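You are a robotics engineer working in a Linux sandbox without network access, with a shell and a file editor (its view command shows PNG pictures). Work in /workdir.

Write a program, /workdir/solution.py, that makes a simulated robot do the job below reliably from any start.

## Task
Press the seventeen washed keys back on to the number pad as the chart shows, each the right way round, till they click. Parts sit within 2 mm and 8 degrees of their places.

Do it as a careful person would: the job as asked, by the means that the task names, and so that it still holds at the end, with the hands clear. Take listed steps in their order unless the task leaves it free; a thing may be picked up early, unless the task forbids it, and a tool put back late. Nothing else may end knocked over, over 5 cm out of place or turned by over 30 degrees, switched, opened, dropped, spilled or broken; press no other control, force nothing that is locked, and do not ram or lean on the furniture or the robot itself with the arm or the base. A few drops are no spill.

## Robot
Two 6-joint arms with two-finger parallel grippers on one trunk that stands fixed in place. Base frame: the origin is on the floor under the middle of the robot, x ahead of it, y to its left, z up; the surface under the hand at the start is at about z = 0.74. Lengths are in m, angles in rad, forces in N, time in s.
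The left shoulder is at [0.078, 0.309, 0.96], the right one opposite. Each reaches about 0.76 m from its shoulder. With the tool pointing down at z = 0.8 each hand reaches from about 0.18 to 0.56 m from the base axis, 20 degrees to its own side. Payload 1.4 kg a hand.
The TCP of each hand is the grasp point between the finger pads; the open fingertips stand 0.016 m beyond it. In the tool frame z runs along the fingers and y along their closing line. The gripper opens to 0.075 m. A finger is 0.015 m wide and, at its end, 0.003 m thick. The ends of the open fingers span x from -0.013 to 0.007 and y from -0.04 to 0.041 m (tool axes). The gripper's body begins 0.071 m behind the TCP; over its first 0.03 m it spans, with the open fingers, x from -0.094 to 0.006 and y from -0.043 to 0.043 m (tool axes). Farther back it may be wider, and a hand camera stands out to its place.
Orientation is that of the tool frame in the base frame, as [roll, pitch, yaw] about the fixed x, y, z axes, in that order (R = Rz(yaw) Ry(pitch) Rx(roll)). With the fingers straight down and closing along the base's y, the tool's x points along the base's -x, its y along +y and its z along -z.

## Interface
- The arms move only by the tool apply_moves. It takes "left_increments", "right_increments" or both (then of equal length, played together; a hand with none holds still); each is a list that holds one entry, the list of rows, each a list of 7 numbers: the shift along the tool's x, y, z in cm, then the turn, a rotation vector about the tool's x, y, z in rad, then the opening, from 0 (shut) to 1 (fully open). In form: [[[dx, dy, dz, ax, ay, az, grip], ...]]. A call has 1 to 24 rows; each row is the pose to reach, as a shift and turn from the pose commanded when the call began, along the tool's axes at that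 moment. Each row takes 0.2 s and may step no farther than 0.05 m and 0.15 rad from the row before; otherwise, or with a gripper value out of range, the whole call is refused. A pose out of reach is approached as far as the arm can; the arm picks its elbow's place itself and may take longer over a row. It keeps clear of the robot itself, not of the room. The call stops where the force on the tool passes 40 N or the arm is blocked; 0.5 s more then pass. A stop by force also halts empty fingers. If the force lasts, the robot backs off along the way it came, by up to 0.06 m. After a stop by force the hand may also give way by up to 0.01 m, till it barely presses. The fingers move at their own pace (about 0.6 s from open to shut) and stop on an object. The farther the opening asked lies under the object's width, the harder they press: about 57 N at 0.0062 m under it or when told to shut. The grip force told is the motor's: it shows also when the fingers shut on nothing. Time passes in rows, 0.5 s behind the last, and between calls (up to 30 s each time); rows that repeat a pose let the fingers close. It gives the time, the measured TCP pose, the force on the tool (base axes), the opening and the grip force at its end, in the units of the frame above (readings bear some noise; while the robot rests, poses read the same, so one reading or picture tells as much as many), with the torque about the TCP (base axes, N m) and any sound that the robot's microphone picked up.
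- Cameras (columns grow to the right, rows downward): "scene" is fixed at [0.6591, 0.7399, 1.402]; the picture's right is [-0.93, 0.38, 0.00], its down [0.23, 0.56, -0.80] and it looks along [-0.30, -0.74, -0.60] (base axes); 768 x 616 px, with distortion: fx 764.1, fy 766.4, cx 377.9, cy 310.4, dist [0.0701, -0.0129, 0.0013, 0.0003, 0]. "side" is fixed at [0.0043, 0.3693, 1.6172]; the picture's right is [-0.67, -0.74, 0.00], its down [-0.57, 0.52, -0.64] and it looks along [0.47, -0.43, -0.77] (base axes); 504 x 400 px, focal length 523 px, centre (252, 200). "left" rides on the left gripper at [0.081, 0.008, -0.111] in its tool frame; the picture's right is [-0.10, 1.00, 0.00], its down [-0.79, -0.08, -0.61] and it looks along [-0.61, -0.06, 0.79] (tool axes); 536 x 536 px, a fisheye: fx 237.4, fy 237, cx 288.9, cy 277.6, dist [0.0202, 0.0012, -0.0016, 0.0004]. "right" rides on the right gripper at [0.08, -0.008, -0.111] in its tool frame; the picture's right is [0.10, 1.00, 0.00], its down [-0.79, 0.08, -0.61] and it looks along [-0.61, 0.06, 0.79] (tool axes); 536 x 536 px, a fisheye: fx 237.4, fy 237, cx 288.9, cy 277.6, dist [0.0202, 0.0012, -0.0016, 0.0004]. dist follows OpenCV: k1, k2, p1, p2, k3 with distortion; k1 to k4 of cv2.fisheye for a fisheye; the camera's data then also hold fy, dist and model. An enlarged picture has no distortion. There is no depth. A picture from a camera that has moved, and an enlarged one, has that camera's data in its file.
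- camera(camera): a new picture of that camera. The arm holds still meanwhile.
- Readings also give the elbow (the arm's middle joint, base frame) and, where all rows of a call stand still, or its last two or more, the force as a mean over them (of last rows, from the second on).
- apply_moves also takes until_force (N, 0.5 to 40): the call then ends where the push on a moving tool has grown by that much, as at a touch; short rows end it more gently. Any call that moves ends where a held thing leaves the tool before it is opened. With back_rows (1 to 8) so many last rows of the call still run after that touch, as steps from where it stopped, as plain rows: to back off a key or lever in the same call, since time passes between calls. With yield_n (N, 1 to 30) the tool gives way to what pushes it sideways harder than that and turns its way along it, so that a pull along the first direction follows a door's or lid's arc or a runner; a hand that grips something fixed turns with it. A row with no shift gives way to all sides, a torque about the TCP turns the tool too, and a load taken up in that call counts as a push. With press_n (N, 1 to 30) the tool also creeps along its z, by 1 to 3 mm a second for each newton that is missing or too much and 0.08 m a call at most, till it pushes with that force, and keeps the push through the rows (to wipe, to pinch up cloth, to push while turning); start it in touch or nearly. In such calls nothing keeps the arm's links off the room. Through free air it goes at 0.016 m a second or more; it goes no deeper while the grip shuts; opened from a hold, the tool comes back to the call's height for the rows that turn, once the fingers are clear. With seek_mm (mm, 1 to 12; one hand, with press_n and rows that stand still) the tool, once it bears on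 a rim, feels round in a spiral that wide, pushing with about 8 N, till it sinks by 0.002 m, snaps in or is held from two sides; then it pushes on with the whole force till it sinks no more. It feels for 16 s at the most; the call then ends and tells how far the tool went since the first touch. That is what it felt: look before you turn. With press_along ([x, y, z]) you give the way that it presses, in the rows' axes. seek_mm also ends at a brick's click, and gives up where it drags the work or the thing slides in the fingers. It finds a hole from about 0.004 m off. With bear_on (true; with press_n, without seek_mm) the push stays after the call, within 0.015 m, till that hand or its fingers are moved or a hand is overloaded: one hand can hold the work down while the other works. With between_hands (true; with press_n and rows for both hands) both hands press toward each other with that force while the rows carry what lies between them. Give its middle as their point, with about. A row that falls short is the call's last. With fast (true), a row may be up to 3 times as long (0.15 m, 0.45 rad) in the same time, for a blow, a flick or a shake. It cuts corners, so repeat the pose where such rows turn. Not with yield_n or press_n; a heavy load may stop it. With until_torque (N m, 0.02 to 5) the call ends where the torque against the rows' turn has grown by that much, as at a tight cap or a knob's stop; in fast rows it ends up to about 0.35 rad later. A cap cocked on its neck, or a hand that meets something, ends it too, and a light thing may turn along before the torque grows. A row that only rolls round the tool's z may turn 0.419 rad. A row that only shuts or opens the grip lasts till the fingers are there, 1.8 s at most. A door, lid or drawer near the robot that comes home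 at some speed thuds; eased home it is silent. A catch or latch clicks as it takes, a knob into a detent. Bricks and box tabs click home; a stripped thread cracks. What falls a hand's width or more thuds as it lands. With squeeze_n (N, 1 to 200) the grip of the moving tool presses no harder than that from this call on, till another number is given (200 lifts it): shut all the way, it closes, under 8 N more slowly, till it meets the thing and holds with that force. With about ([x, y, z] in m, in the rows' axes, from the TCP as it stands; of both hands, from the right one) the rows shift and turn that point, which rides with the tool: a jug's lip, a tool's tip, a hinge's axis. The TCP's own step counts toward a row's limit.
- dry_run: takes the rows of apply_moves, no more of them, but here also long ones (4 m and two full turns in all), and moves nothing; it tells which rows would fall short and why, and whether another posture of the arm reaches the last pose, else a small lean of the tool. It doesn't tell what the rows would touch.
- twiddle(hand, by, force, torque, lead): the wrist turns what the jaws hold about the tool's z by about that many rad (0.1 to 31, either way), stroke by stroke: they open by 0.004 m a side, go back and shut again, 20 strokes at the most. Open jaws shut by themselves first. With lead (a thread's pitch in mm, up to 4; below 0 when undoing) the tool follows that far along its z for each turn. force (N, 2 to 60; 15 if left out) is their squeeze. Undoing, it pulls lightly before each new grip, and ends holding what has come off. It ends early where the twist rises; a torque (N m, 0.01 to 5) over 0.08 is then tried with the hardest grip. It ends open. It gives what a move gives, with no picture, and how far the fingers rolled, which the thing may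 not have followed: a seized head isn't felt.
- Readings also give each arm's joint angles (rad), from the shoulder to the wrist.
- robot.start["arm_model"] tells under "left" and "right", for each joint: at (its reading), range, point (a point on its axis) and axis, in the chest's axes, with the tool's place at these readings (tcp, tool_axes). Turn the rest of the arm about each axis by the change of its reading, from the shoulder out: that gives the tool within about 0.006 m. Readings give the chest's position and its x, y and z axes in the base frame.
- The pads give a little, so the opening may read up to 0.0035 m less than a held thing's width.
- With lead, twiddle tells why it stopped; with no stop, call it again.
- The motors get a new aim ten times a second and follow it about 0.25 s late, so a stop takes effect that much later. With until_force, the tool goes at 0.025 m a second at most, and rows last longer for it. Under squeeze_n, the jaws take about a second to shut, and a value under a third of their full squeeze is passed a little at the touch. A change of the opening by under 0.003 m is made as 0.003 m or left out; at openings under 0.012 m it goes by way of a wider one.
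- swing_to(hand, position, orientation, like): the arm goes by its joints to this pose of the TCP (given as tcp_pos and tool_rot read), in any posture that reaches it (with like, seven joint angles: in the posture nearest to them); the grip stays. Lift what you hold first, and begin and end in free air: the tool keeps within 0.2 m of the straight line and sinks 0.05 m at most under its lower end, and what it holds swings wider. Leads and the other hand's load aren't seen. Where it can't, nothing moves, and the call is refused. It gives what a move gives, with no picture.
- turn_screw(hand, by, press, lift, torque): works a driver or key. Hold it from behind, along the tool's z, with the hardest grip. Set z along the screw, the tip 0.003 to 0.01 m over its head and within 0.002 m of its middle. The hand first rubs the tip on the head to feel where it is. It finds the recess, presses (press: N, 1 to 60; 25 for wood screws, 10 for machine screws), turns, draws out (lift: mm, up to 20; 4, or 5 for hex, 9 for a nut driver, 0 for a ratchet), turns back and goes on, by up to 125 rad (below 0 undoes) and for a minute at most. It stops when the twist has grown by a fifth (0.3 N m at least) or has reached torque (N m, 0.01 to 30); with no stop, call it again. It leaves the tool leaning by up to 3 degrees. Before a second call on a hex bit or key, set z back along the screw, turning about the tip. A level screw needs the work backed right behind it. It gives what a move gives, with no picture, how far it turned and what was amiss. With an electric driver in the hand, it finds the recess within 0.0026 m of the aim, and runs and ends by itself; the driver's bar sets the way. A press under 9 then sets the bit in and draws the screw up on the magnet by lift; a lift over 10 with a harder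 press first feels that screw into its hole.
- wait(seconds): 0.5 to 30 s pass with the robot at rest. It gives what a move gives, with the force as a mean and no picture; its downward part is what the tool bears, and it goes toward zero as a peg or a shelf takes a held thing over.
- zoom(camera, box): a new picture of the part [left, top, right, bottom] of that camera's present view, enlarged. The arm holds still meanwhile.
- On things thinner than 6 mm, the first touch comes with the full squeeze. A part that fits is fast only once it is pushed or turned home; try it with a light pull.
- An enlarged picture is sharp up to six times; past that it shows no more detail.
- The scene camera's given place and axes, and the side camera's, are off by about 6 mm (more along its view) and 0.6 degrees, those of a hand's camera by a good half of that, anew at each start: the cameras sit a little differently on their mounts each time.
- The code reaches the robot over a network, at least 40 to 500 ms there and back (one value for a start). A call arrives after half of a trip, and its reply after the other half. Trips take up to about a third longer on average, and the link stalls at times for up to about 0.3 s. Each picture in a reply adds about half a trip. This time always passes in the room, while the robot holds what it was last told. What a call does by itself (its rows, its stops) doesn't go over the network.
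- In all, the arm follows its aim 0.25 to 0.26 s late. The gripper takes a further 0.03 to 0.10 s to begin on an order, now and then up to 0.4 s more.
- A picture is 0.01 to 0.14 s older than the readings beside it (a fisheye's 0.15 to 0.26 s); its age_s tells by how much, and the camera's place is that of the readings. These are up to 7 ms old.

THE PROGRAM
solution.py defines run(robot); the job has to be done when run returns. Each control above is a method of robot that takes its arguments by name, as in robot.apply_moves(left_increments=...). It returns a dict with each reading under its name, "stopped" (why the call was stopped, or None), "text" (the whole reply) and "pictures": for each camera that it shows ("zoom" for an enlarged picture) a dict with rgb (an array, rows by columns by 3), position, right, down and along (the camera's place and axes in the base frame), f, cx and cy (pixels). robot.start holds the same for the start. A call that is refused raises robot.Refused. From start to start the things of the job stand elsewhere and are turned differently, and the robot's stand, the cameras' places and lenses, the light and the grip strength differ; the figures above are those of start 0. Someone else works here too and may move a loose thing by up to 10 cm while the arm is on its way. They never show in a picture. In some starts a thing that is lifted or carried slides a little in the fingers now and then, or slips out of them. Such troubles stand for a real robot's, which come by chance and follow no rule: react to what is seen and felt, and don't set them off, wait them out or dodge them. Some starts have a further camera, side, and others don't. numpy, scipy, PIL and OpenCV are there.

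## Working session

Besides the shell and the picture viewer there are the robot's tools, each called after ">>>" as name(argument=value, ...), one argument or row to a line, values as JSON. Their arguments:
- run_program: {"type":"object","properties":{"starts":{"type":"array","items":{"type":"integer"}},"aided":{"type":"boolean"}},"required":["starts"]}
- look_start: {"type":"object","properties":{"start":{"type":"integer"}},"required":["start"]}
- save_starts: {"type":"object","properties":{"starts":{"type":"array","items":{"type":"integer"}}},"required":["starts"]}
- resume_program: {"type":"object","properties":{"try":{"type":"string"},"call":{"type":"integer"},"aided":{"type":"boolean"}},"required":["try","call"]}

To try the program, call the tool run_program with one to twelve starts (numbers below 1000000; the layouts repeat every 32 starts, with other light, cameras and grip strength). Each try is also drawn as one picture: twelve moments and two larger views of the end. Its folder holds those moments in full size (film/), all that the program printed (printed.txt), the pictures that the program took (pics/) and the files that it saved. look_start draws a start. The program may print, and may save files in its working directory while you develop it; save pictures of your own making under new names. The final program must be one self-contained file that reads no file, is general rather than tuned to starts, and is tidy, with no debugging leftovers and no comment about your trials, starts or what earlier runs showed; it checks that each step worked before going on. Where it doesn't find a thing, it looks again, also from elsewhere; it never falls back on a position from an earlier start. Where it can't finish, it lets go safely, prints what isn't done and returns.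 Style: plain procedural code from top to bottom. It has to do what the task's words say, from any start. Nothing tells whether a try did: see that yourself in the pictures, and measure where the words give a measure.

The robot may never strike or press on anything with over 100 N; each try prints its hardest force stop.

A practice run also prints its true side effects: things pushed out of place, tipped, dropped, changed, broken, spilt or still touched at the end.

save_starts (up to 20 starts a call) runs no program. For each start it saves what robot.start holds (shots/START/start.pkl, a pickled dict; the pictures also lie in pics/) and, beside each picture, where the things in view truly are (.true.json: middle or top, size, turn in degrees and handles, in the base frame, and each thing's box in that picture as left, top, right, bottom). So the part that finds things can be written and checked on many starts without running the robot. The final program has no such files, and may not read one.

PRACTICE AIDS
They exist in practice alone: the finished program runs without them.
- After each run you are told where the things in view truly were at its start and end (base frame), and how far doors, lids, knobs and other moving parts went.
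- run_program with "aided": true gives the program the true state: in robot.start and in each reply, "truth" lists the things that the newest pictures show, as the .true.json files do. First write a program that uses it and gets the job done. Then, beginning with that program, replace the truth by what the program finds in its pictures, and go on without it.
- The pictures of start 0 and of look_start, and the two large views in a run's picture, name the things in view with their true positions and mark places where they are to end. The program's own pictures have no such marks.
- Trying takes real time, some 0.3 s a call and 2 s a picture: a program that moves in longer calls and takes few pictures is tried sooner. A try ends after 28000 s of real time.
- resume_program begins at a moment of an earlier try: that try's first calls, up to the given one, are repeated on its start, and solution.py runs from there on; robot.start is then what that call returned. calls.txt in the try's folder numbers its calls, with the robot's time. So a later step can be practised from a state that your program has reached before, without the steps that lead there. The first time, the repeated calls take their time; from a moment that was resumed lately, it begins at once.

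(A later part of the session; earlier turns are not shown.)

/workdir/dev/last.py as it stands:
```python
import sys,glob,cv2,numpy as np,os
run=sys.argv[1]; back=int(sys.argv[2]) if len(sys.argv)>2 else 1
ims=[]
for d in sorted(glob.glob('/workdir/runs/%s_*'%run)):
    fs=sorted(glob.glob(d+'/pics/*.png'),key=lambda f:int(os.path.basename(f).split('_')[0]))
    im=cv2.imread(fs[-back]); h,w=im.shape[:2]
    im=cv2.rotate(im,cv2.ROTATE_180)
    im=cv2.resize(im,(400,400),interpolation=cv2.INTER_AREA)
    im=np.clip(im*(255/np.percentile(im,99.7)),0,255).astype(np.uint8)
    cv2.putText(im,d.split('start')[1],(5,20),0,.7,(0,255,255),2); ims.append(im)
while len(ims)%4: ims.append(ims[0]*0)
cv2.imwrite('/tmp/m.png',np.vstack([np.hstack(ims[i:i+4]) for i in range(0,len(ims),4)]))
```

View /tmp/m.png

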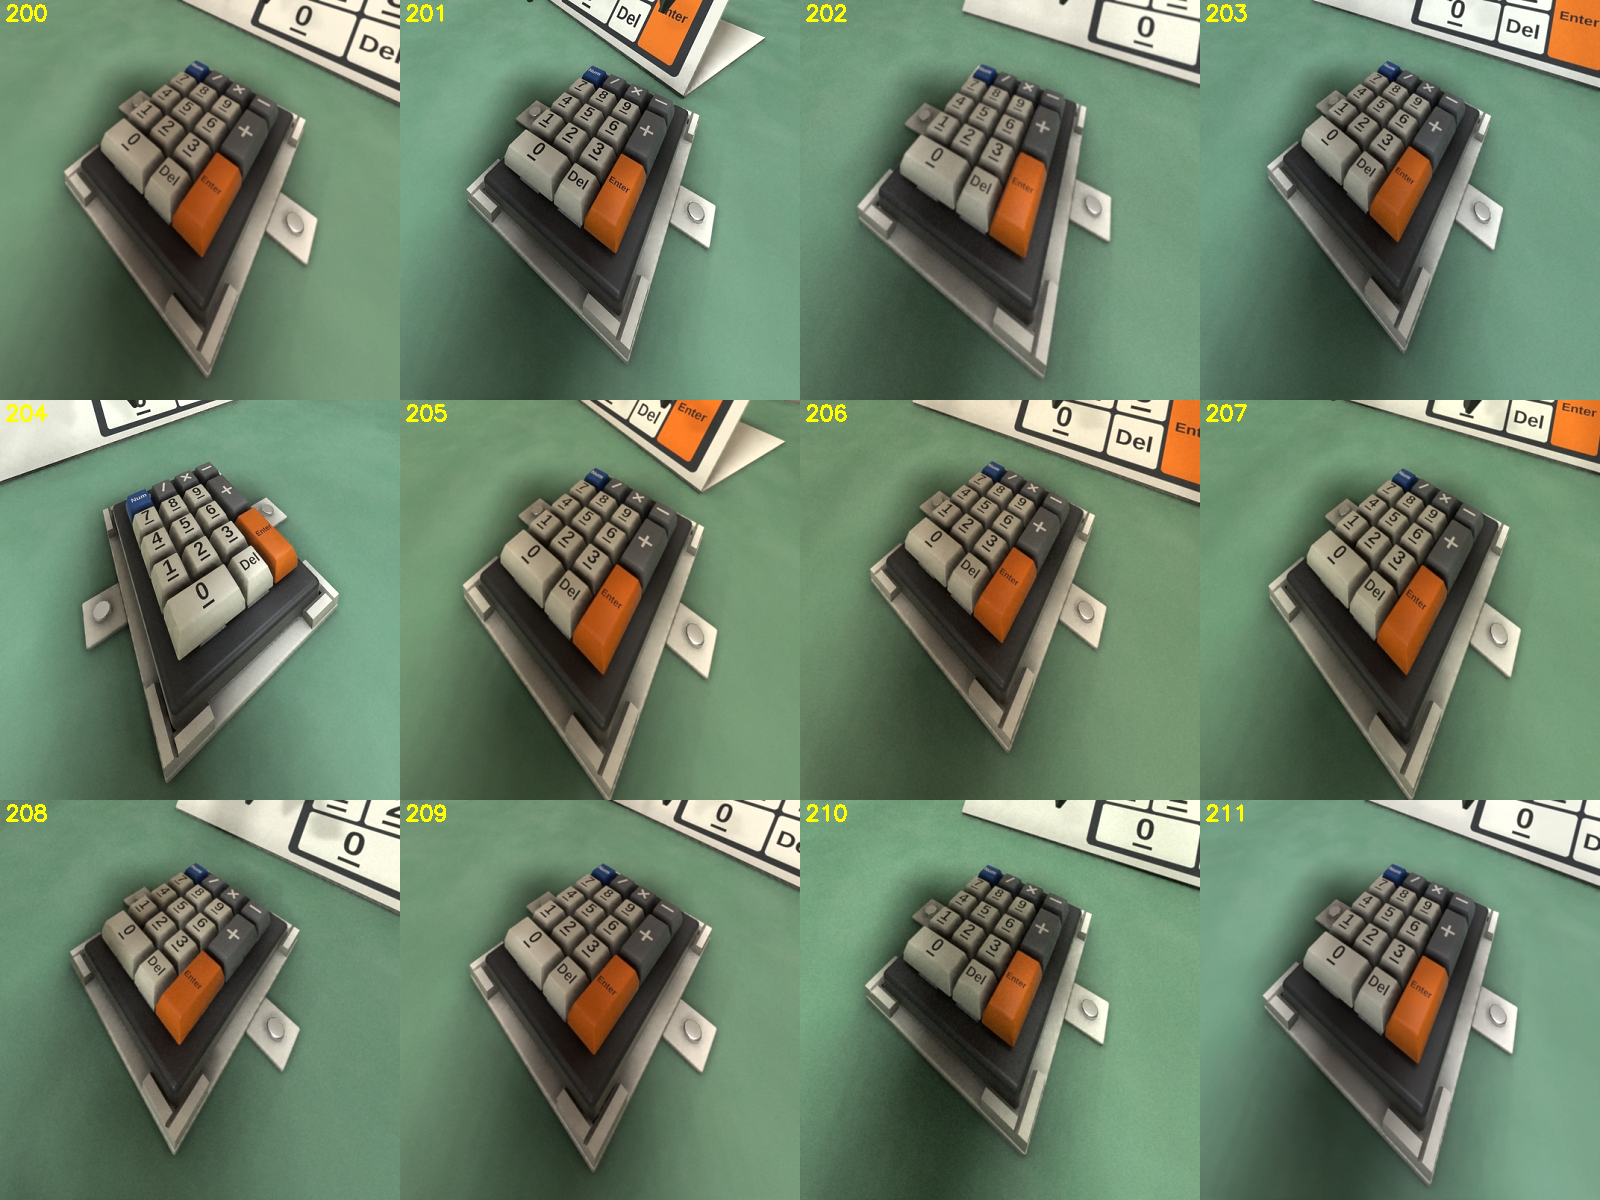

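>>> run_program(
  starts=[212,213,214,215,216,217,218,219,220,221,222,223],
)

```text
start 212: the program ran to its end; ended at 2170 s after 996 calls; force stops 0; side effects: none; picture: runs/036_start212/film.png
truly, at the start (base frame, m): blue key middle [0.507, -0.366, 0.747], turned -63.0 degrees; grey key middle [0.404, 0.029, 0.747], turned -87.0 degrees; grey key middle [0.452, 0.088, 0.747], turned -78.0 degrees; grey key middle [0.589, 0.083, 0.747], turned -85.0 degrees; white key middle [0.444, -0.249, 0.747], turned -58.0 degrees; white key middle [0.456, -0.017, 0.747], turned -145.0 degrees; white key middle [0.576, -0.453, 0.747], turned -50.0 degrees; grey key middle [0.536, 0.157, 0.747], turned -115.0 degrees; white key middle [0.648, -0.376, 0.747], turned -96.0 degrees; white key middle [0.417, 0.201, 0.747], turned -94.0 degrees; white key middle [0.597, -0.03, 0.747], turned -48.0 degrees; white key middle [0.322, -0.326, 0.747], turned -92.0 degrees; white key middle [0.57, -0.229, 0.747], turned -63.0 degrees; white key middle [0.456, -0.307, 0.747], turned -89.0 degrees; orange key middle [0.517, -0.48, 0.747], turned -90.0 degrees; white key middle [0.393, -0.279, 0.747], turned -29.0 degrees
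truly, at the end (base frame, m): blue key middle [0.532, -0.101, 0.772], turned -90.0 degrees; grey key middle [0.532, -0.121, 0.772], turned -90.0 degrees; grey key middle [0.532, -0.14, 0.772], turned -90.0 degrees; grey key middle [0.532, -0.159, 0.772], turned -90.0 degrees; white key middle [0.513, -0.101, 0.772], turned -90.0 degrees; white key middle [0.513, -0.12, 0.772], turned -90.0 degrees; white key middle [0.513, -0.139, 0.772], turned -90.0 degrees; grey key middle [0.503, -0.158, 0.772], turned -90.0 degrees; white key middle [0.494, -0.101, 0.772], turned -90.0 degrees; white key middle [0.494, -0.12, 0.772], turned -90.0 degrees; white key middle [0.494, -0.139, 0.772], turned -90.0 degrees; white key middle [0.475, -0.101, 0.772], turned -90.0 degrees; white key middle [0.475, -0.12, 0.772], turned -90.0 degrees; white key middle [0.475, -0.139, 0.772], turned -90.0 degrees; orange key middle [0.465, -0.158, 0.772], turned -90.0 degrees; white key middle [0.456, -0.111, 0.772], turned -89.0 degrees
Looking for the - key again.
All seventeen keys are home.

start 213: the program ran to its end; ended at 2159 s after 1126 calls; force stops 0; side effects: none; picture: runs/036_start213/film.png
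truly, at the start (base frame, m): blue key middle [0.492, -0.231, 0.747], turned -107.0 degrees; grey key middle [0.486, 0.122, 0.747], turned -48.0 degrees; grey key middle [0.409, 0.091, 0.747], turned -99.0 degrees; grey key middle [0.46, -0.013, 0.747], turned -48.0 degrees; white key middle [0.438, -0.317, 0.747], turned -81.0 degrees; white key middle [0.557, 0.004, 0.747], turned -98.0 degrees; white key middle [0.654, -0.379, 0.747], turned -47.0 degrees; grey key middle [0.502, 0.171, 0.747], turned -100.0 degrees; white key middle [0.603, -0.363, 0.747], turned -122.0 degrees; white key middle [0.576, 0.195, 0.747], turned -101.0 degrees; white key middle [0.594, -0.062, 0.747], turned -50.0 degrees; white key middle [0.369, -0.406, 0.747], turned -98.0 degrees; white key middle [0.556, -0.292, 0.747], turned -96.0 degrees; white key middle [0.394, -0.218, 0.747], turned -51.0 degrees; orange key middle [0.497, -0.419, 0.747], turned -116.0 degrees; white key middle [0.566, -0.241, 0.747], turned -23.0 degrees
truly, at the end (base frame, m): blue key middle [0.533, -0.101, 0.772], turned -90.0 degrees; grey key middle [0.533, -0.12, 0.772], turned -90.0 degrees; grey key middle [0.533, -0.139, 0.772], turned -90.0 degrees; grey key middle [0.533, -0.158, 0.772], turned -90.0 degrees; white key middle [0.514, -0.101, 0.772], turned -90.0 degrees; white key middle [0.513, -0.12, 0.772], turned -90.0 degrees; white key middle [0.513, -0.139, 0.772], turned -90.0 degrees; grey key middle [0.504, -0.158, 0.772], turned -90.0 degrees; white key middle [0.494, -0.101, 0.772], turned -90.0 degrees; white key middle [0.494, -0.12, 0.772], turned -90.0 degrees; white key middle [0.494, -0.139, 0.772], turned -90.0 degrees; white key middle [0.475, -0.101, 0.772], turned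 -90.0 degrees; white key middle [0.475, -0.12, 0.772], turned -84.0 degrees; white key middle [0.475, -0.139, 0.772], turned -90.0 degrees; orange key middle [0.466, -0.158, 0.772], turned -90.0 degrees; white key middle [0.456, -0.111, 0.772], turned -90.0 degrees
Looking for the 6 key again.
A move was cut short: stopped in row 6 (right hand): the held thing left the tool; the commanded pose is now the measured one
Looking for the 4 key again.
Looking for the 4 key again.
All seventeen keys are home.

start 214: the program ran to its end; ended at 1666 s after 877 calls; force stops 0; side effects: none; picture: runs/036_start214/film.png
truly, at the start (base frame, m): blue key middle [0.332, -0.153, 0.747], turned -89.0 degrees; grey key middle [0.365, 0.209, 0.747], turned -79.0 degrees; grey key middle [0.316, 0.2, 0.747], turned -101.0 degrees; grey key middle [0.556, 0.172, 0.747], turned -90.0 degrees; white key middle [0.324, -0.03, 0.747], turned -85.0 degrees; white key middle [0.542, 0.228, 0.747], turned -135.0 degrees; white key middle [0.501, -0.21, 0.747], turned -105.0 degrees; grey key middle [0.572, 0.42, 0.747], turned -47.0 degrees; white key middle [0.573, -0.167, 0.747], turned -125.0 degrees; white key middle [0.411, 0.399, 0.747], turned -73.0 degrees; white key middle [0.495, 0.177, 0.747], turned -47.0 degrees; white key middle [0.55, -0.217, 0.747], turned -80.0 degrees; white key middle [0.548, -0.115, 0.747], turned -66.0 degrees; white key middle [0.466, -0.066, 0.747], turned -49.0 degrees; orange key middle [0.429, -0.281, 0.747], turned -82.0 degrees; white key middle [0.369, -0.075, 0.747], turned -46.0 degrees
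truly, at the end (base frame, m): blue key middle [0.532, 0.098, 0.772], turned -90.0 degrees; grey key middle [0.532, 0.079, 0.772], turned -90.0 degrees; grey key middle [0.532, 0.06, 0.772], turned -90.0 degrees; grey key middle [0.532, 0.041, 0.772], turned -90.0 degrees; white key middle [0.512, 0.098, 0.772], turned -90.0 degrees; white key middle [0.512, 0.079, 0.772], turned -90.0 degrees; white key middle [0.512, 0.06, 0.772], turned -90.0 degrees; grey key middle [0.503, 0.041, 0.772], turned -90.0 degrees; white key middle [0.493, 0.098, 0.772], turned -90.0 degrees; white key middle [0.493, 0.079, 0.772], turned -90.0 degrees; white key middle [0.493, 0.06, 0.772], turned -90.0 degrees; white key middle [0.474, 0.098, 0.772], turned -90.0 degrees; white key middle [0.474, 0.079, 0.772], turned -90.0 degrees; white key middle [0.474, 0.06, 0.772], turned -91.0 degrees; orange key middle [0.465, 0.041, 0.772], turned -89.0 degrees; white key middle [0.455, 0.088, 0.772], turned -90.0 degrees
All seventeen keys are home.

start 215: the program ran to its end; ended at 1675 s after 792 calls; force stops 0; side effects: none; picture: runs/036_start215/film.png
truly, at the start (base frame, m): blue key middle [0.332, -0.265, 0.747], turned -110.0 degrees; grey key middle [0.567, 0.195, 0.747], turned -50.0 degrees; grey key middle [0.321, 0.152, 0.747], turned -113.0 degrees; grey key middle [0.501, 0.187, 0.747], turned -91.0 degrees; white key middle [0.326, -0.161, 0.747], turned -60.0 degrees; white key middle [0.558, 0.039, 0.747], turned -106.0 degrees; white key middle [0.498, -0.35, 0.747], turned -90.0 degrees; grey key middle [0.51, 0.234, 0.747], turned -68.0 degrees; white key middle [0.46, -0.199, 0.747], turned -136.0 degrees; white key middle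 [0.447, 0.259, 0.747], turned -136.0 degrees; white key middle [0.39, -0.027, 0.747], turned -65.0 degrees; white key middle [0.391, -0.396, 0.747], turned -103.0 degrees; white key middle [0.471, -0.284, 0.747], turned -73.0 degrees; white key middle [0.538, -0.195, 0.747], turned -55.0 degrees; orange key middle [0.495, -0.397, 0.747], turned -79.0 degrees; white key middle [0.383, -0.265, 0.747], turned 8.0 degrees
truly, at the end (base frame, m): blue key middle [0.532, -0.051, 0.772], turned -90.0 degrees; grey key middle [0.532, -0.07, 0.772], turned -90.0 degrees; grey key middle [0.532, -0.089, 0.772], turned -89.0 degrees; grey key middle [0.532, -0.108, 0.772], turned -90.0 degrees; white key middle [0.513, -0.051, 0.772], turned -90.0 degrees; white key middle [0.513, -0.07, 0.772], turned -90.0 degrees; white key middle [0.513, -0.089, 0.772], turned -90.0 degrees; grey key middle [0.503, -0.108, 0.772], turned -90.0 degrees; white key middle [0.493, -0.051, 0.772], turned -90.0 degrees; white key middle [0.493, -0.07, 0.772], turned -90.0 degrees; white key middle [0.493, -0.089, 0.772], turned -90.0 degrees; white key middle [0.474, -0.051, 0.772], turned -90.0 degrees; white key middle [0.474, -0.07, 0.772], turned -90.0 degrees; white key middle [0.474, -0.089, 0.772], turned -90.0 degrees; orange key middle [0.465, -0.108, 0.772], turned -90.0 degrees; white key middle [0.455, -0.061, 0.772], turned -90.0 degrees
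All seventeen keys are home.

start 216: the program ran to its end; ended at 1772 s after 867 calls; force stops 0; side effects: none; picture: runs/036_start216/film.png
truly, at the start (base frame, m): blue key middle [0.411, -0.287, 0.747], turned -102.0 degrees; grey key middle [0.621, 0.058, 0.747], turned -94.0 degrees; grey key middle [0.312, 0.076, 0.747], turned -82.0 degrees; grey key middle [0.479, 0.022, 0.747], turned -43.0 degrees; white key middle [0.516, -0.277, 0.747], turned -170.0 degrees; white key middle [0.559, 0.086, 0.747], turned -106.0 degrees; white key middle [0.437, -0.325, 0.747], turned -95.0 degrees; grey key middle [0.625, 0.219, 0.747], turned -6.0 degrees; white key middle [0.575, -0.355, 0.747], turned -148.0 degrees; white key middle [0.365, 0.133, 0.747], turned -94.0 degrees; white key middle [0.488, 0.112, 0.747], turned -96.0 degrees; white key middle [0.565, -0.408, 0.747], turned -84.0 degrees; white key middle [0.574, -0.197, 0.747], turned -58.0 degrees; white key middle [0.368, -0.139, 0.747], turned -36.0 degrees; orange key middle [0.552, -0.472, 0.747], turned -100.0 degrees; white key middle [0.508, -0.36, 0.747], turned 4.0 degrees
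truly, at the end (base frame, m): blue key middle [0.532, -0.052, 0.772], turned -90.0 degrees; grey key middle [0.532, -0.071, 0.772], turned -90.0 degrees; grey key middle [0.532, -0.09, 0.772], turned -90.0 degrees; grey key middle [0.532, -0.109, 0.772], turned -90.0 degrees; white key middle [0.513, -0.052, 0.772], turned -90.0 degrees; white key middle [0.513, -0.071, 0.772], turned -90.0 degrees; white key middle [0.513, -0.09, 0.772], turned -90.0 degrees; grey key middle [0.504, -0.109, 0.772], turned -90.0 degrees; white key middle [0.494, -0.052, 0.772], turned -90.0 degrees; white key middle [0.494, -0.071, 0.772], turned -90.0 degrees; white key middle [0.494, -0.09, 0.772], turned -90.0 degrees; white key middle [0.475, -0.052, 0.772], turned -90.0 degrees; white key middle [0.475, -0.071, 0.772], turned -90.0 degrees; white key middle [0.475, -0.09, 0.772], turned -90.0 degrees; orange key middle [0.465, -0.109, 0.772], turned -90.0 degrees; white key middle [0.456, -0.061, 0.772], turned -90.0 degrees
All seventeen keys are home.

start 217: the program ran to its end; ended at 1801 s after 1005 calls; force stops 0; side effects: none; picture: runs/036_start217/film.png
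truly, at the start (base frame, m): blue key middle [0.341, -0.216, 0.747], turned -129.0 degrees; grey key middle [0.552, 0.029, 0.747], turned -66.0 degrees; grey key middle [0.354, 0.044, 0.747], turned -111.0 degrees; grey key middle [0.556, 0.169, 0.747], turned -70.0 degrees; white key middle [0.38, -0.257, 0.747], turned -86.0 degrees; white key middle [0.589, 0.115, 0.747], turned -101.0 degrees; white key middle [0.47, -0.437, 0.747], turned -111.0 degrees; grey key middle [0.36, 0.144, 0.747], turned -112.0 degrees; white key middle [0.518, -0.186, 0.747], turned 98.0 degrees; white key middle [0.561, 0.255, 0.747], turned -122.0 degrees; white key middle [0.496, 0.106, 0.747], turned -47.0 degrees; white key middle [0.343, -0.353, 0.747], turned -71.0 degrees; white key middle [0.534, -0.263, 0.747], turned 88.0 degrees; white key middle [0.6, -0.229, 0.747], turned -67.0 degrees; orange key middle [0.618, -0.325, 0.747], turned -121.0 degrees; white key middle [0.482, -0.288, 0.747], turned 20.0 degrees
truly, at the end (base frame, m): blue key middle [0.532, -0.052, 0.772], turned -90.0 degrees; grey key middle [0.532, -0.071, 0.772], turned -89.0 degrees; grey key middle [0.532, -0.09, 0.772], turned -90.0 degrees; grey key middle [0.532, -0.109, 0.772], turned -90.0 degrees; white key middle [0.513, -0.052, 0.772], turned -90.0 degrees; white key middle [0.513, -0.071, 0.772], turned -90.0 degrees; white key middle [0.513, -0.09, 0.772], turned -90.0 degrees; grey key middle [0.504, -0.109, 0.772], turned -90.0 degrees; white key middle [0.494, -0.052, 0.772], turned -90.0 degrees; white key middle [0.494, -0.071, 0.772], turned -90.0 degrees; white key middle [0.494, -0.09, 0.772], turned -90.0 degrees; white key middle [0.475, -0.052, 0.772], turned -90.0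 degrees; white key middle [0.475, -0.071, 0.772], turned -90.0 degrees; white key middle [0.475, -0.09, 0.772], turned -90.0 degrees; orange key middle [0.466, -0.109, 0.772], turned -90.0 degrees; white key middle [0.456, -0.061, 0.772], turned -90.0 degrees
All seventeen keys are home.

start 218: the program ran to its end; ended at 1961 s after 1053 calls; force stops 0; side effects: none; picture: runs/036_start218/film.png
truly, at the start (base frame, m): blue key middle [0.366, -0.219, 0.747], turned -82.0 degrees; grey key middle [0.502, 0.166, 0.747], turned -64.0 degrees; grey key middle [0.431, 0.124, 0.747], turned -94.0 degrees; grey key middle [0.665, 0.229, 0.747], turned -47.0 degrees; white key middle [0.437, -0.199, 0.747], turned -87.0 degrees; white key middle [0.649, 0.062, 0.747], turned -92.0 degrees; white key middle [0.553, -0.289, 0.747], turned -72.0 degrees; grey key middle [0.419, 0.183, 0.747], turned -110.0 degrees; white key middle [0.54, -0.246, 0.747], turned -100.0 degrees; white key middle [0.569, 0.212, 0.747], turned -133.0 degrees; white key middle [0.48, 0.077, 0.747], turned -68.0 degrees; white key middle [0.585, -0.339, 0.747], turned -84.0 degrees; white key middle [0.634, -0.238, 0.747], turned 178.0 degrees; white key middle [0.416, -0.102, 0.747], turned -101.0 degrees; orange key middle [0.561, -0.387, 0.747], turned -88.0 degrees; white key middle [0.595, -0.174, 0.747], turned 1.0 degrees
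truly, at the end (base frame, m): blue key middle [0.582, -0.001, 0.772], turned -90.0 degrees; grey key middle [0.582, -0.02, 0.772], turned -89.0 degrees; grey key middle [0.582, -0.039, 0.772], turned -90.0 degrees; grey key middle [0.582, -0.058, 0.772], turned -90.0 degrees; white key middle [0.563, -0.001, 0.772], turned -90.0 degrees; white key middle [0.563, -0.02, 0.772], turned -90.0 degrees; white key middle [0.563, -0.039, 0.772], turned -90.0 degrees; grey key middle [0.553, -0.058, 0.772], turned -90.0 degrees; white key middle [0.544, -0.001, 0.772], turned -89.0 degrees; white key middle [0.544, -0.02, 0.772], turned -90.0 degrees; white key middle [0.544, -0.039, 0.772], turned -90.0 degrees; white key middle [0.525, -0.001, 0.772], turned -90.0 degrees; white key middle [0.525, -0.02, 0.772], turned -90.0 degrees; white key middle [0.525, -0.039, 0.772], turned -90.0 degrees; orange key middle [0.515, -0.058, 0.772], turned -90.0 degrees; white key middle [0.506, -0.011, 0.772], turned -91.0 degrees
A move was cut short: stopped in row 9 (right hand): the arm was blocked; the commanded pose is now the measured one
A move was cut short: stopped in row 9 (right hand): the arm was blocked; the commanded pose is now the measured one
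A move was cut short: stopped in row 9 (right hand): the arm was blocked; the commanded pose is now the measured one
All seventeen keys are home.

start 219: the program ran to its end; ended at 1939 s after 963 calls; force stops 0; side effects: none; picture: runs/036_start219/film.png
truly, at the start (base frame, m): blue key middle [0.455, -0.13, 0.747], turned -73.0 degrees; grey key middle [0.549, 0.175, 0.747], turned -88.0 degrees; grey key middle [0.441, 0.279, 0.747], turned -70.0 degrees; grey key middle [0.544, 0.334, 0.747], turned -67.0 degrees; white key middle [0.451, -0.038, 0.747], turned -97.0 degrees; white key middle [0.623, 0.153, 0.747], turned -81.0 degrees; white key middle [0.557, -0.262, 0.747], turned -84.0 degrees; grey key middle [0.577, 0.421, 0.747], turned -84.0 degrees; white key middle [0.485, -0.196, 0.747], turned -114.0 degrees; white key middle [0.341, 0.36, 0.747], turned -115.0 degrees; white key middle [0.374, 0.186, 0.747], turned -101.0 degrees; white key middle [0.39, -0.181, 0.747], turned -101.0 degrees; white key middle [0.623, -0.137, 0.747], turned 2.0 degrees; white key middle [0.589, -0.028, 0.747], turned -80.0 degrees; orange key middle [0.615, -0.258, 0.747], turned -62.0 degrees; white key middle [0.571, -0.109, 0.747], turned -120.0 degrees
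truly, at the end (base frame, m): blue key middle [0.532, 0.099, 0.772], turned -90.0 degrees; grey key middle [0.532, 0.08, 0.772], turned -90.0 degrees; grey key middle [0.532, 0.061, 0.772], turned -90.0 degrees; grey key middle [0.532, 0.041, 0.772], turned -90.0 degrees; white key middle [0.513, 0.099, 0.772], turned -90.0 degrees; white key middle [0.513, 0.08, 0.772], turned -90.0 degrees; white key middle [0.513, 0.061, 0.772], turned -90.0 degrees; grey key middle [0.503, 0.042, 0.772], turned -90.0 degrees; white key middle [0.494, 0.099, 0.772], turned -90.0 degrees; white key middle [0.494, 0.08, 0.772], turned -90.0 degrees; white key middle [0.494, 0.061, 0.772], turned -90.0 degrees; white key middle [0.475, 0.099, 0.772], turned -91.0 degrees; white key middle [0.474, 0.08, 0.772], turned -90.0 degrees; white key middle [0.474, 0.061, 0.772], turned -90.0 degrees; orange key middle [0.465, 0.042, 0.772], turned -90.0 degrees; white key middle [0.455, 0.089, 0.772], turned -90.0 degrees
Looking for the 4 key again.
A move was cut short: stopped in row 9 (left hand): the held thing left the tool; the commanded pose is now the measured one
Looking for the 4 key again.
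All seventeen keys are home.

start 220: the program ran to its end; ended at 1630 s after 832 calls; force stops 0; side effects: none; picture: runs/036_start220/film.png
truly, at the start (base frame, m): blue key middle [0.383, -0.124, 0.747], turned -125.0 degrees; grey key middle [0.392, 0.265, 0.747], turned -39.0 degrees; grey key middle [0.345, 0.195, 0.747], turned -117.0 degrees; grey key middle [0.49, 0.287, 0.747], turned -53.0 degrees; white key middle [0.508, -0.045, 0.747], turned -72.0 degrees; white key middle [0.538, 0.195, 0.747], turned -103.0 degrees; white key middle [0.555, -0.22, 0.747], turned -45.0 degrees; grey key middle [0.549, 0.354, 0.747], turned -111.0 degrees; white key middle [0.657, -0.163, 0.747], turned -96.0 degrees; white key middle [0.445, 0.351, 0.747], turned -136.0 degrees; white key middle [0.547, 0.24, 0.747], turned -44.0 degrees; white key middle [0.444, -0.275, 0.747], turned -102.0 degrees; white key middle [0.557, -0.069, 0.747], turned 48.0 degrees; white key middle [0.498, -0.137, 0.747], turned -55.0 degrees; orange key middle [0.371, -0.262, 0.747], turned -30.0 degrees; white key middle [0.41, -0.052, 0.747], turned -4.0 degrees
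truly, at the end (base frame, m): blue key middle [0.532, 0.099, 0.772], turned -90.0 degrees; grey key middle [0.532, 0.08, 0.772], turned -90.0 degrees; grey key middle [0.532, 0.061, 0.772], turned -90.0 degrees; grey key middle [0.532, 0.042, 0.772], turned -90.0 degrees; white key middle [0.513, 0.099, 0.772], turned -90.0 degrees; white key middle [0.513, 0.08, 0.772], turned -90.0 degrees; white key middle [0.513, 0.061, 0.772], turned -90.0 degrees; grey key middle [0.503, 0.042, 0.772], turned -90.0 degrees; white key middle [0.494, 0.099, 0.772], turned -90.0 degrees; white key middle [0.494, 0.08, 0.772], turned -90.0 degrees; white key middle [0.494, 0.061, 0.772], turned -90.0 degrees; white key middle [0.475, 0.099, 0.772], turned -90.0 degrees; white key middle [0.475, 0.08, 0.772], turned -90.0 degrees; white key middle [0.475, 0.061, 0.772], turned -90.0 degrees; orange key middle [0.465, 0.042, 0.772], turned -90.0 degrees; white key middle [0.456, 0.089, 0.772], turned -90.0 degrees
All seventeen keys are home.

start 221: the program ran to its end; ended at 2098 s after 1036 calls; force stops 0; side effects: none; picture: runs/036_start221/film.png
truly, at the start (base frame, m): blue key middle [0.552, -0.189, 0.747], turned -70.0 degrees; grey key middle [0.549, 0.258, 0.747], turned -84.0 degrees; grey key middle [0.407, 0.14, 0.747], turned -68.0 degrees; grey key middle [0.509, 0.255, 0.747], turned -68.0 degrees; white key middle [0.369, -0.102, 0.747], turned -56.0 degrees; white key middle [0.523, 0.13, 0.747], turned -78.0 degrees; white key middle [0.652, -0.202, 0.747], turned -99.0 degrees; grey key middle [0.548, 0.331, 0.747], turned -81.0 degrees; white key middle [0.731, -0.173, 0.747], turned 72.0 degrees; white key middle [0.564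, 0.367, 0.747], turned -90.0 degrees; white key middle [0.606, 0.221, 0.747], turned -42.0 degrees; white key middle [0.487, -0.245, 0.747], turned -82.0 degrees; white key middle [0.482, -0.132, 0.747], turned -48.0 degrees; white key middle [0.594, -0.07, 0.747], turned -56.0 degrees; orange key middle [0.536, -0.277, 0.747], turned -113.0 degrees; white key middle [0.439, -0.099, 0.747], turned 74.0 degrees
truly, at the end (base frame, m): blue key middle [0.582, 0.048, 0.772], turned -90.0 degrees; grey key middle [0.582, 0.029, 0.772], turned -90.0 degrees; grey key middle [0.582, 0.01, 0.772], turned -89.0 degrees; grey key middle [0.582, -0.009, 0.772], turned -90.0 degrees; white key middle [0.563, 0.048, 0.772], turned -90.0 degrees; white key middle [0.563, 0.029, 0.772], turned -89.0 degrees; white key middle [0.563, 0.01, 0.772], turned -90.0 degrees; grey key middle [0.554, -0.009, 0.772], turned -89.0 degrees; white key middle [0.544, 0.048, 0.772], turned -90.0 degrees; white key middle [0.544, 0.029, 0.772], turned -89.0 degrees; white key middle [0.544, 0.01, 0.772], turned -90.0 degrees; white key middle [0.525, 0.048, 0.772], turned -90.0 degrees; white key middle [0.525, 0.029, 0.772], turned -90.0 degrees; white key middle [0.525, 0.01, 0.772], turned -90.0 degrees; orange key middle [0.516, -0.009, 0.772], turned -90.0 degrees; white key middle [0.506, 0.038, 0.772], turned -90.0 degrees
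A move was cut short: stopped in row 9 (left hand): the arm was blocked; the commanded pose is now the measured one
A move was cut short: stopped in row 9 (left hand): the arm was blocked; the commanded pose is now the measured one
A move was cut short: stopped in row 9 (right hand): the arm was blocked; the commanded pose is now the measured one
A move was cut short: stopped in row 9 (left hand): the arm was blocked; the commanded pose is now the measured one
All seventeen keys are home.

start 222: the program ran to its end; ended at 1939 s after 1093 calls; force stops 0; side effects: none; picture: runs/036_start222/film.png
truly, at the start (base frame, m): blue key middle [0.538, -0.285, 0.747], turned -99.0 degrees; grey key middle [0.618, 0.009, 0.747], turned -61.0 degrees; grey key middle [0.492, 0.126, 0.747], turned -54.0 degrees; grey key middle [0.624, 0.102, 0.747], turned -44.0 degrees; white key middle [0.455, -0.34, 0.747], turned -64.0 degrees; white key middle [0.568, -0.013, 0.747], turned -114.0 degrees; white key middle [0.622, -0.381, 0.747], turned -74.0 degrees; grey key middle [0.379, 0.099, 0.747], turned -103.0 degrees; white key middle [0.587, -0.245, 0.747], turned -92.0 degrees; white key middle [0.316, 0.042, 0.747], turned -139.0 degrees; white key middle [0.527, 0.054, 0.747], turned -75.0 degrees; white key middle [0.426, -0.44, 0.747], turned -48.0 degrees; white key middle [0.548, -0.363, 0.747], turned 177.0 degrees; white key middle [0.467, -0.254, 0.747], turned -50.0 degrees; orange key middle [0.492, -0.492, 0.747], turned -61.0 degrees; white key middle [0.372, -0.292, 0.747], turned 23.0 degrees
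truly, at the end (base frame, m): blue key middle [0.533, -0.101, 0.772], turned -90.0 degrees; grey key middle [0.533, -0.12, 0.772], turned -90.0 degrees; grey key middle [0.532, -0.139, 0.772], turned -90.0 degrees; grey key middle [0.532, -0.159, 0.772], turned -90.0 degrees; white key middle [0.514, -0.101, 0.772], turned -90.0 degrees; white key middle [0.513, -0.12, 0.772], turned -90.0 degrees; white key middle [0.513, -0.139, 0.772], turned -90.0 degrees; grey key middle [0.504, -0.158, 0.772], turned -90.0 degrees; white key middle [0.494, -0.101, 0.772], turned -90.0 degrees; white key middle [0.494, -0.12, 0.772], turned -90.0 degrees; white key middle [0.494, -0.139, 0.772], turned -90.0 degrees; white key middle [0.475, -0.101, 0.772], turned -90.0 degrees; white key middle [0.475, -0.12, 0.772], turned -90.0 degrees; white key middle [0.475, -0.139, 0.772], turned -90.0 degrees; orange key middle [0.466, -0.158, 0.772], turned -90.0 degrees; white key middle [0.456, -0.111, 0.772], turned -90.0 degrees
Looking for the - key again.
All seventeen keys are home.

start 223: the program ran to its end; ended at 1537 s after 815 calls; force stops 0; side effects: none; picture: runs/036_start223/film.png
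truly, at the start (base frame, m): blue key middle [0.51, -0.318, 0.747], turned -81.0 degrees; grey key middle [0.504, 0.151, 0.747], turned -93.0 degrees; grey key middle [0.421, 0.168, 0.747], turned -67.0 degrees; grey key middle [0.457, 0.122, 0.747], turned -97.0 degrees; white key middle [0.447, -0.161, 0.747], turned -85.0 degrees; white key middle [0.538, 0.057, 0.747], turned -96.0 degrees; white key middle [0.511, -0.376, 0.747], turned -97.0 degrees; grey key middle [0.377, 0.212, 0.747], turned -121.0 degrees; white key middle [0.558, -0.33, 0.747], turned -119.0 degrees; white key middle [0.363, 0.154, 0.747], turned -114.0 degrees; white key middle [0.374, -0.003, 0.747], turned -78.0 degrees; white key middle [0.442, -0.353, 0.747], turned -57.0 degrees; white key middle [0.541, -0.21, 0.747], turned -79.0 degrees; white key middle [0.379, -0.146, 0.747], turned -62.0 degrees; orange key middle [0.493, -0.423, 0.747], turned -56.0 degrees; white key middle [0.397, -0.191, 0.747], turned 23.0 degrees
truly, at the end (base frame, m): blue key middle [0.532, -0.051, 0.772], turned -90.0 degrees; grey key middle [0.532, -0.07, 0.772], turned -90.0 degrees; grey key middle [0.532, -0.089, 0.772], turned -90.0 degrees; grey key middle [0.532, -0.108, 0.772], turned -90.0 degrees; white key middle [0.513, -0.051, 0.772], turned -90.0 degrees; white key middle [0.513, -0.07, 0.772], turned -90.0 degrees; white key middle [0.513, -0.089, 0.772], turned -90.0 degrees; grey key middle [0.503, -0.108, 0.772], turned -90.0 degrees; white key middle [0.494, -0.051, 0.772], turned -90.0 degrees; white key middle [0.494, -0.07, 0.772], turned -90.0 degrees; white key middle [0.494, -0.089, 0.772], turned -90.0 degrees; white key middle [0.475, -0.051, 0.772], turned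 -90.0 degrees; white key middle [0.475, -0.07, 0.772], turned -90.0 degrees; white key middle [0.475, -0.089, 0.772], turned -90.0 degrees; orange key middle [0.465, -0.108, 0.772], turned -90.0 degrees; white key middle [0.456, -0.061, 0.772], turned -90.0 degrees
All seventeen keys are home.
```

```bash
cd /workdir && cmp solution.py old/final_v9.py && echo same && python dev/last.py 036
```

```text
same
```

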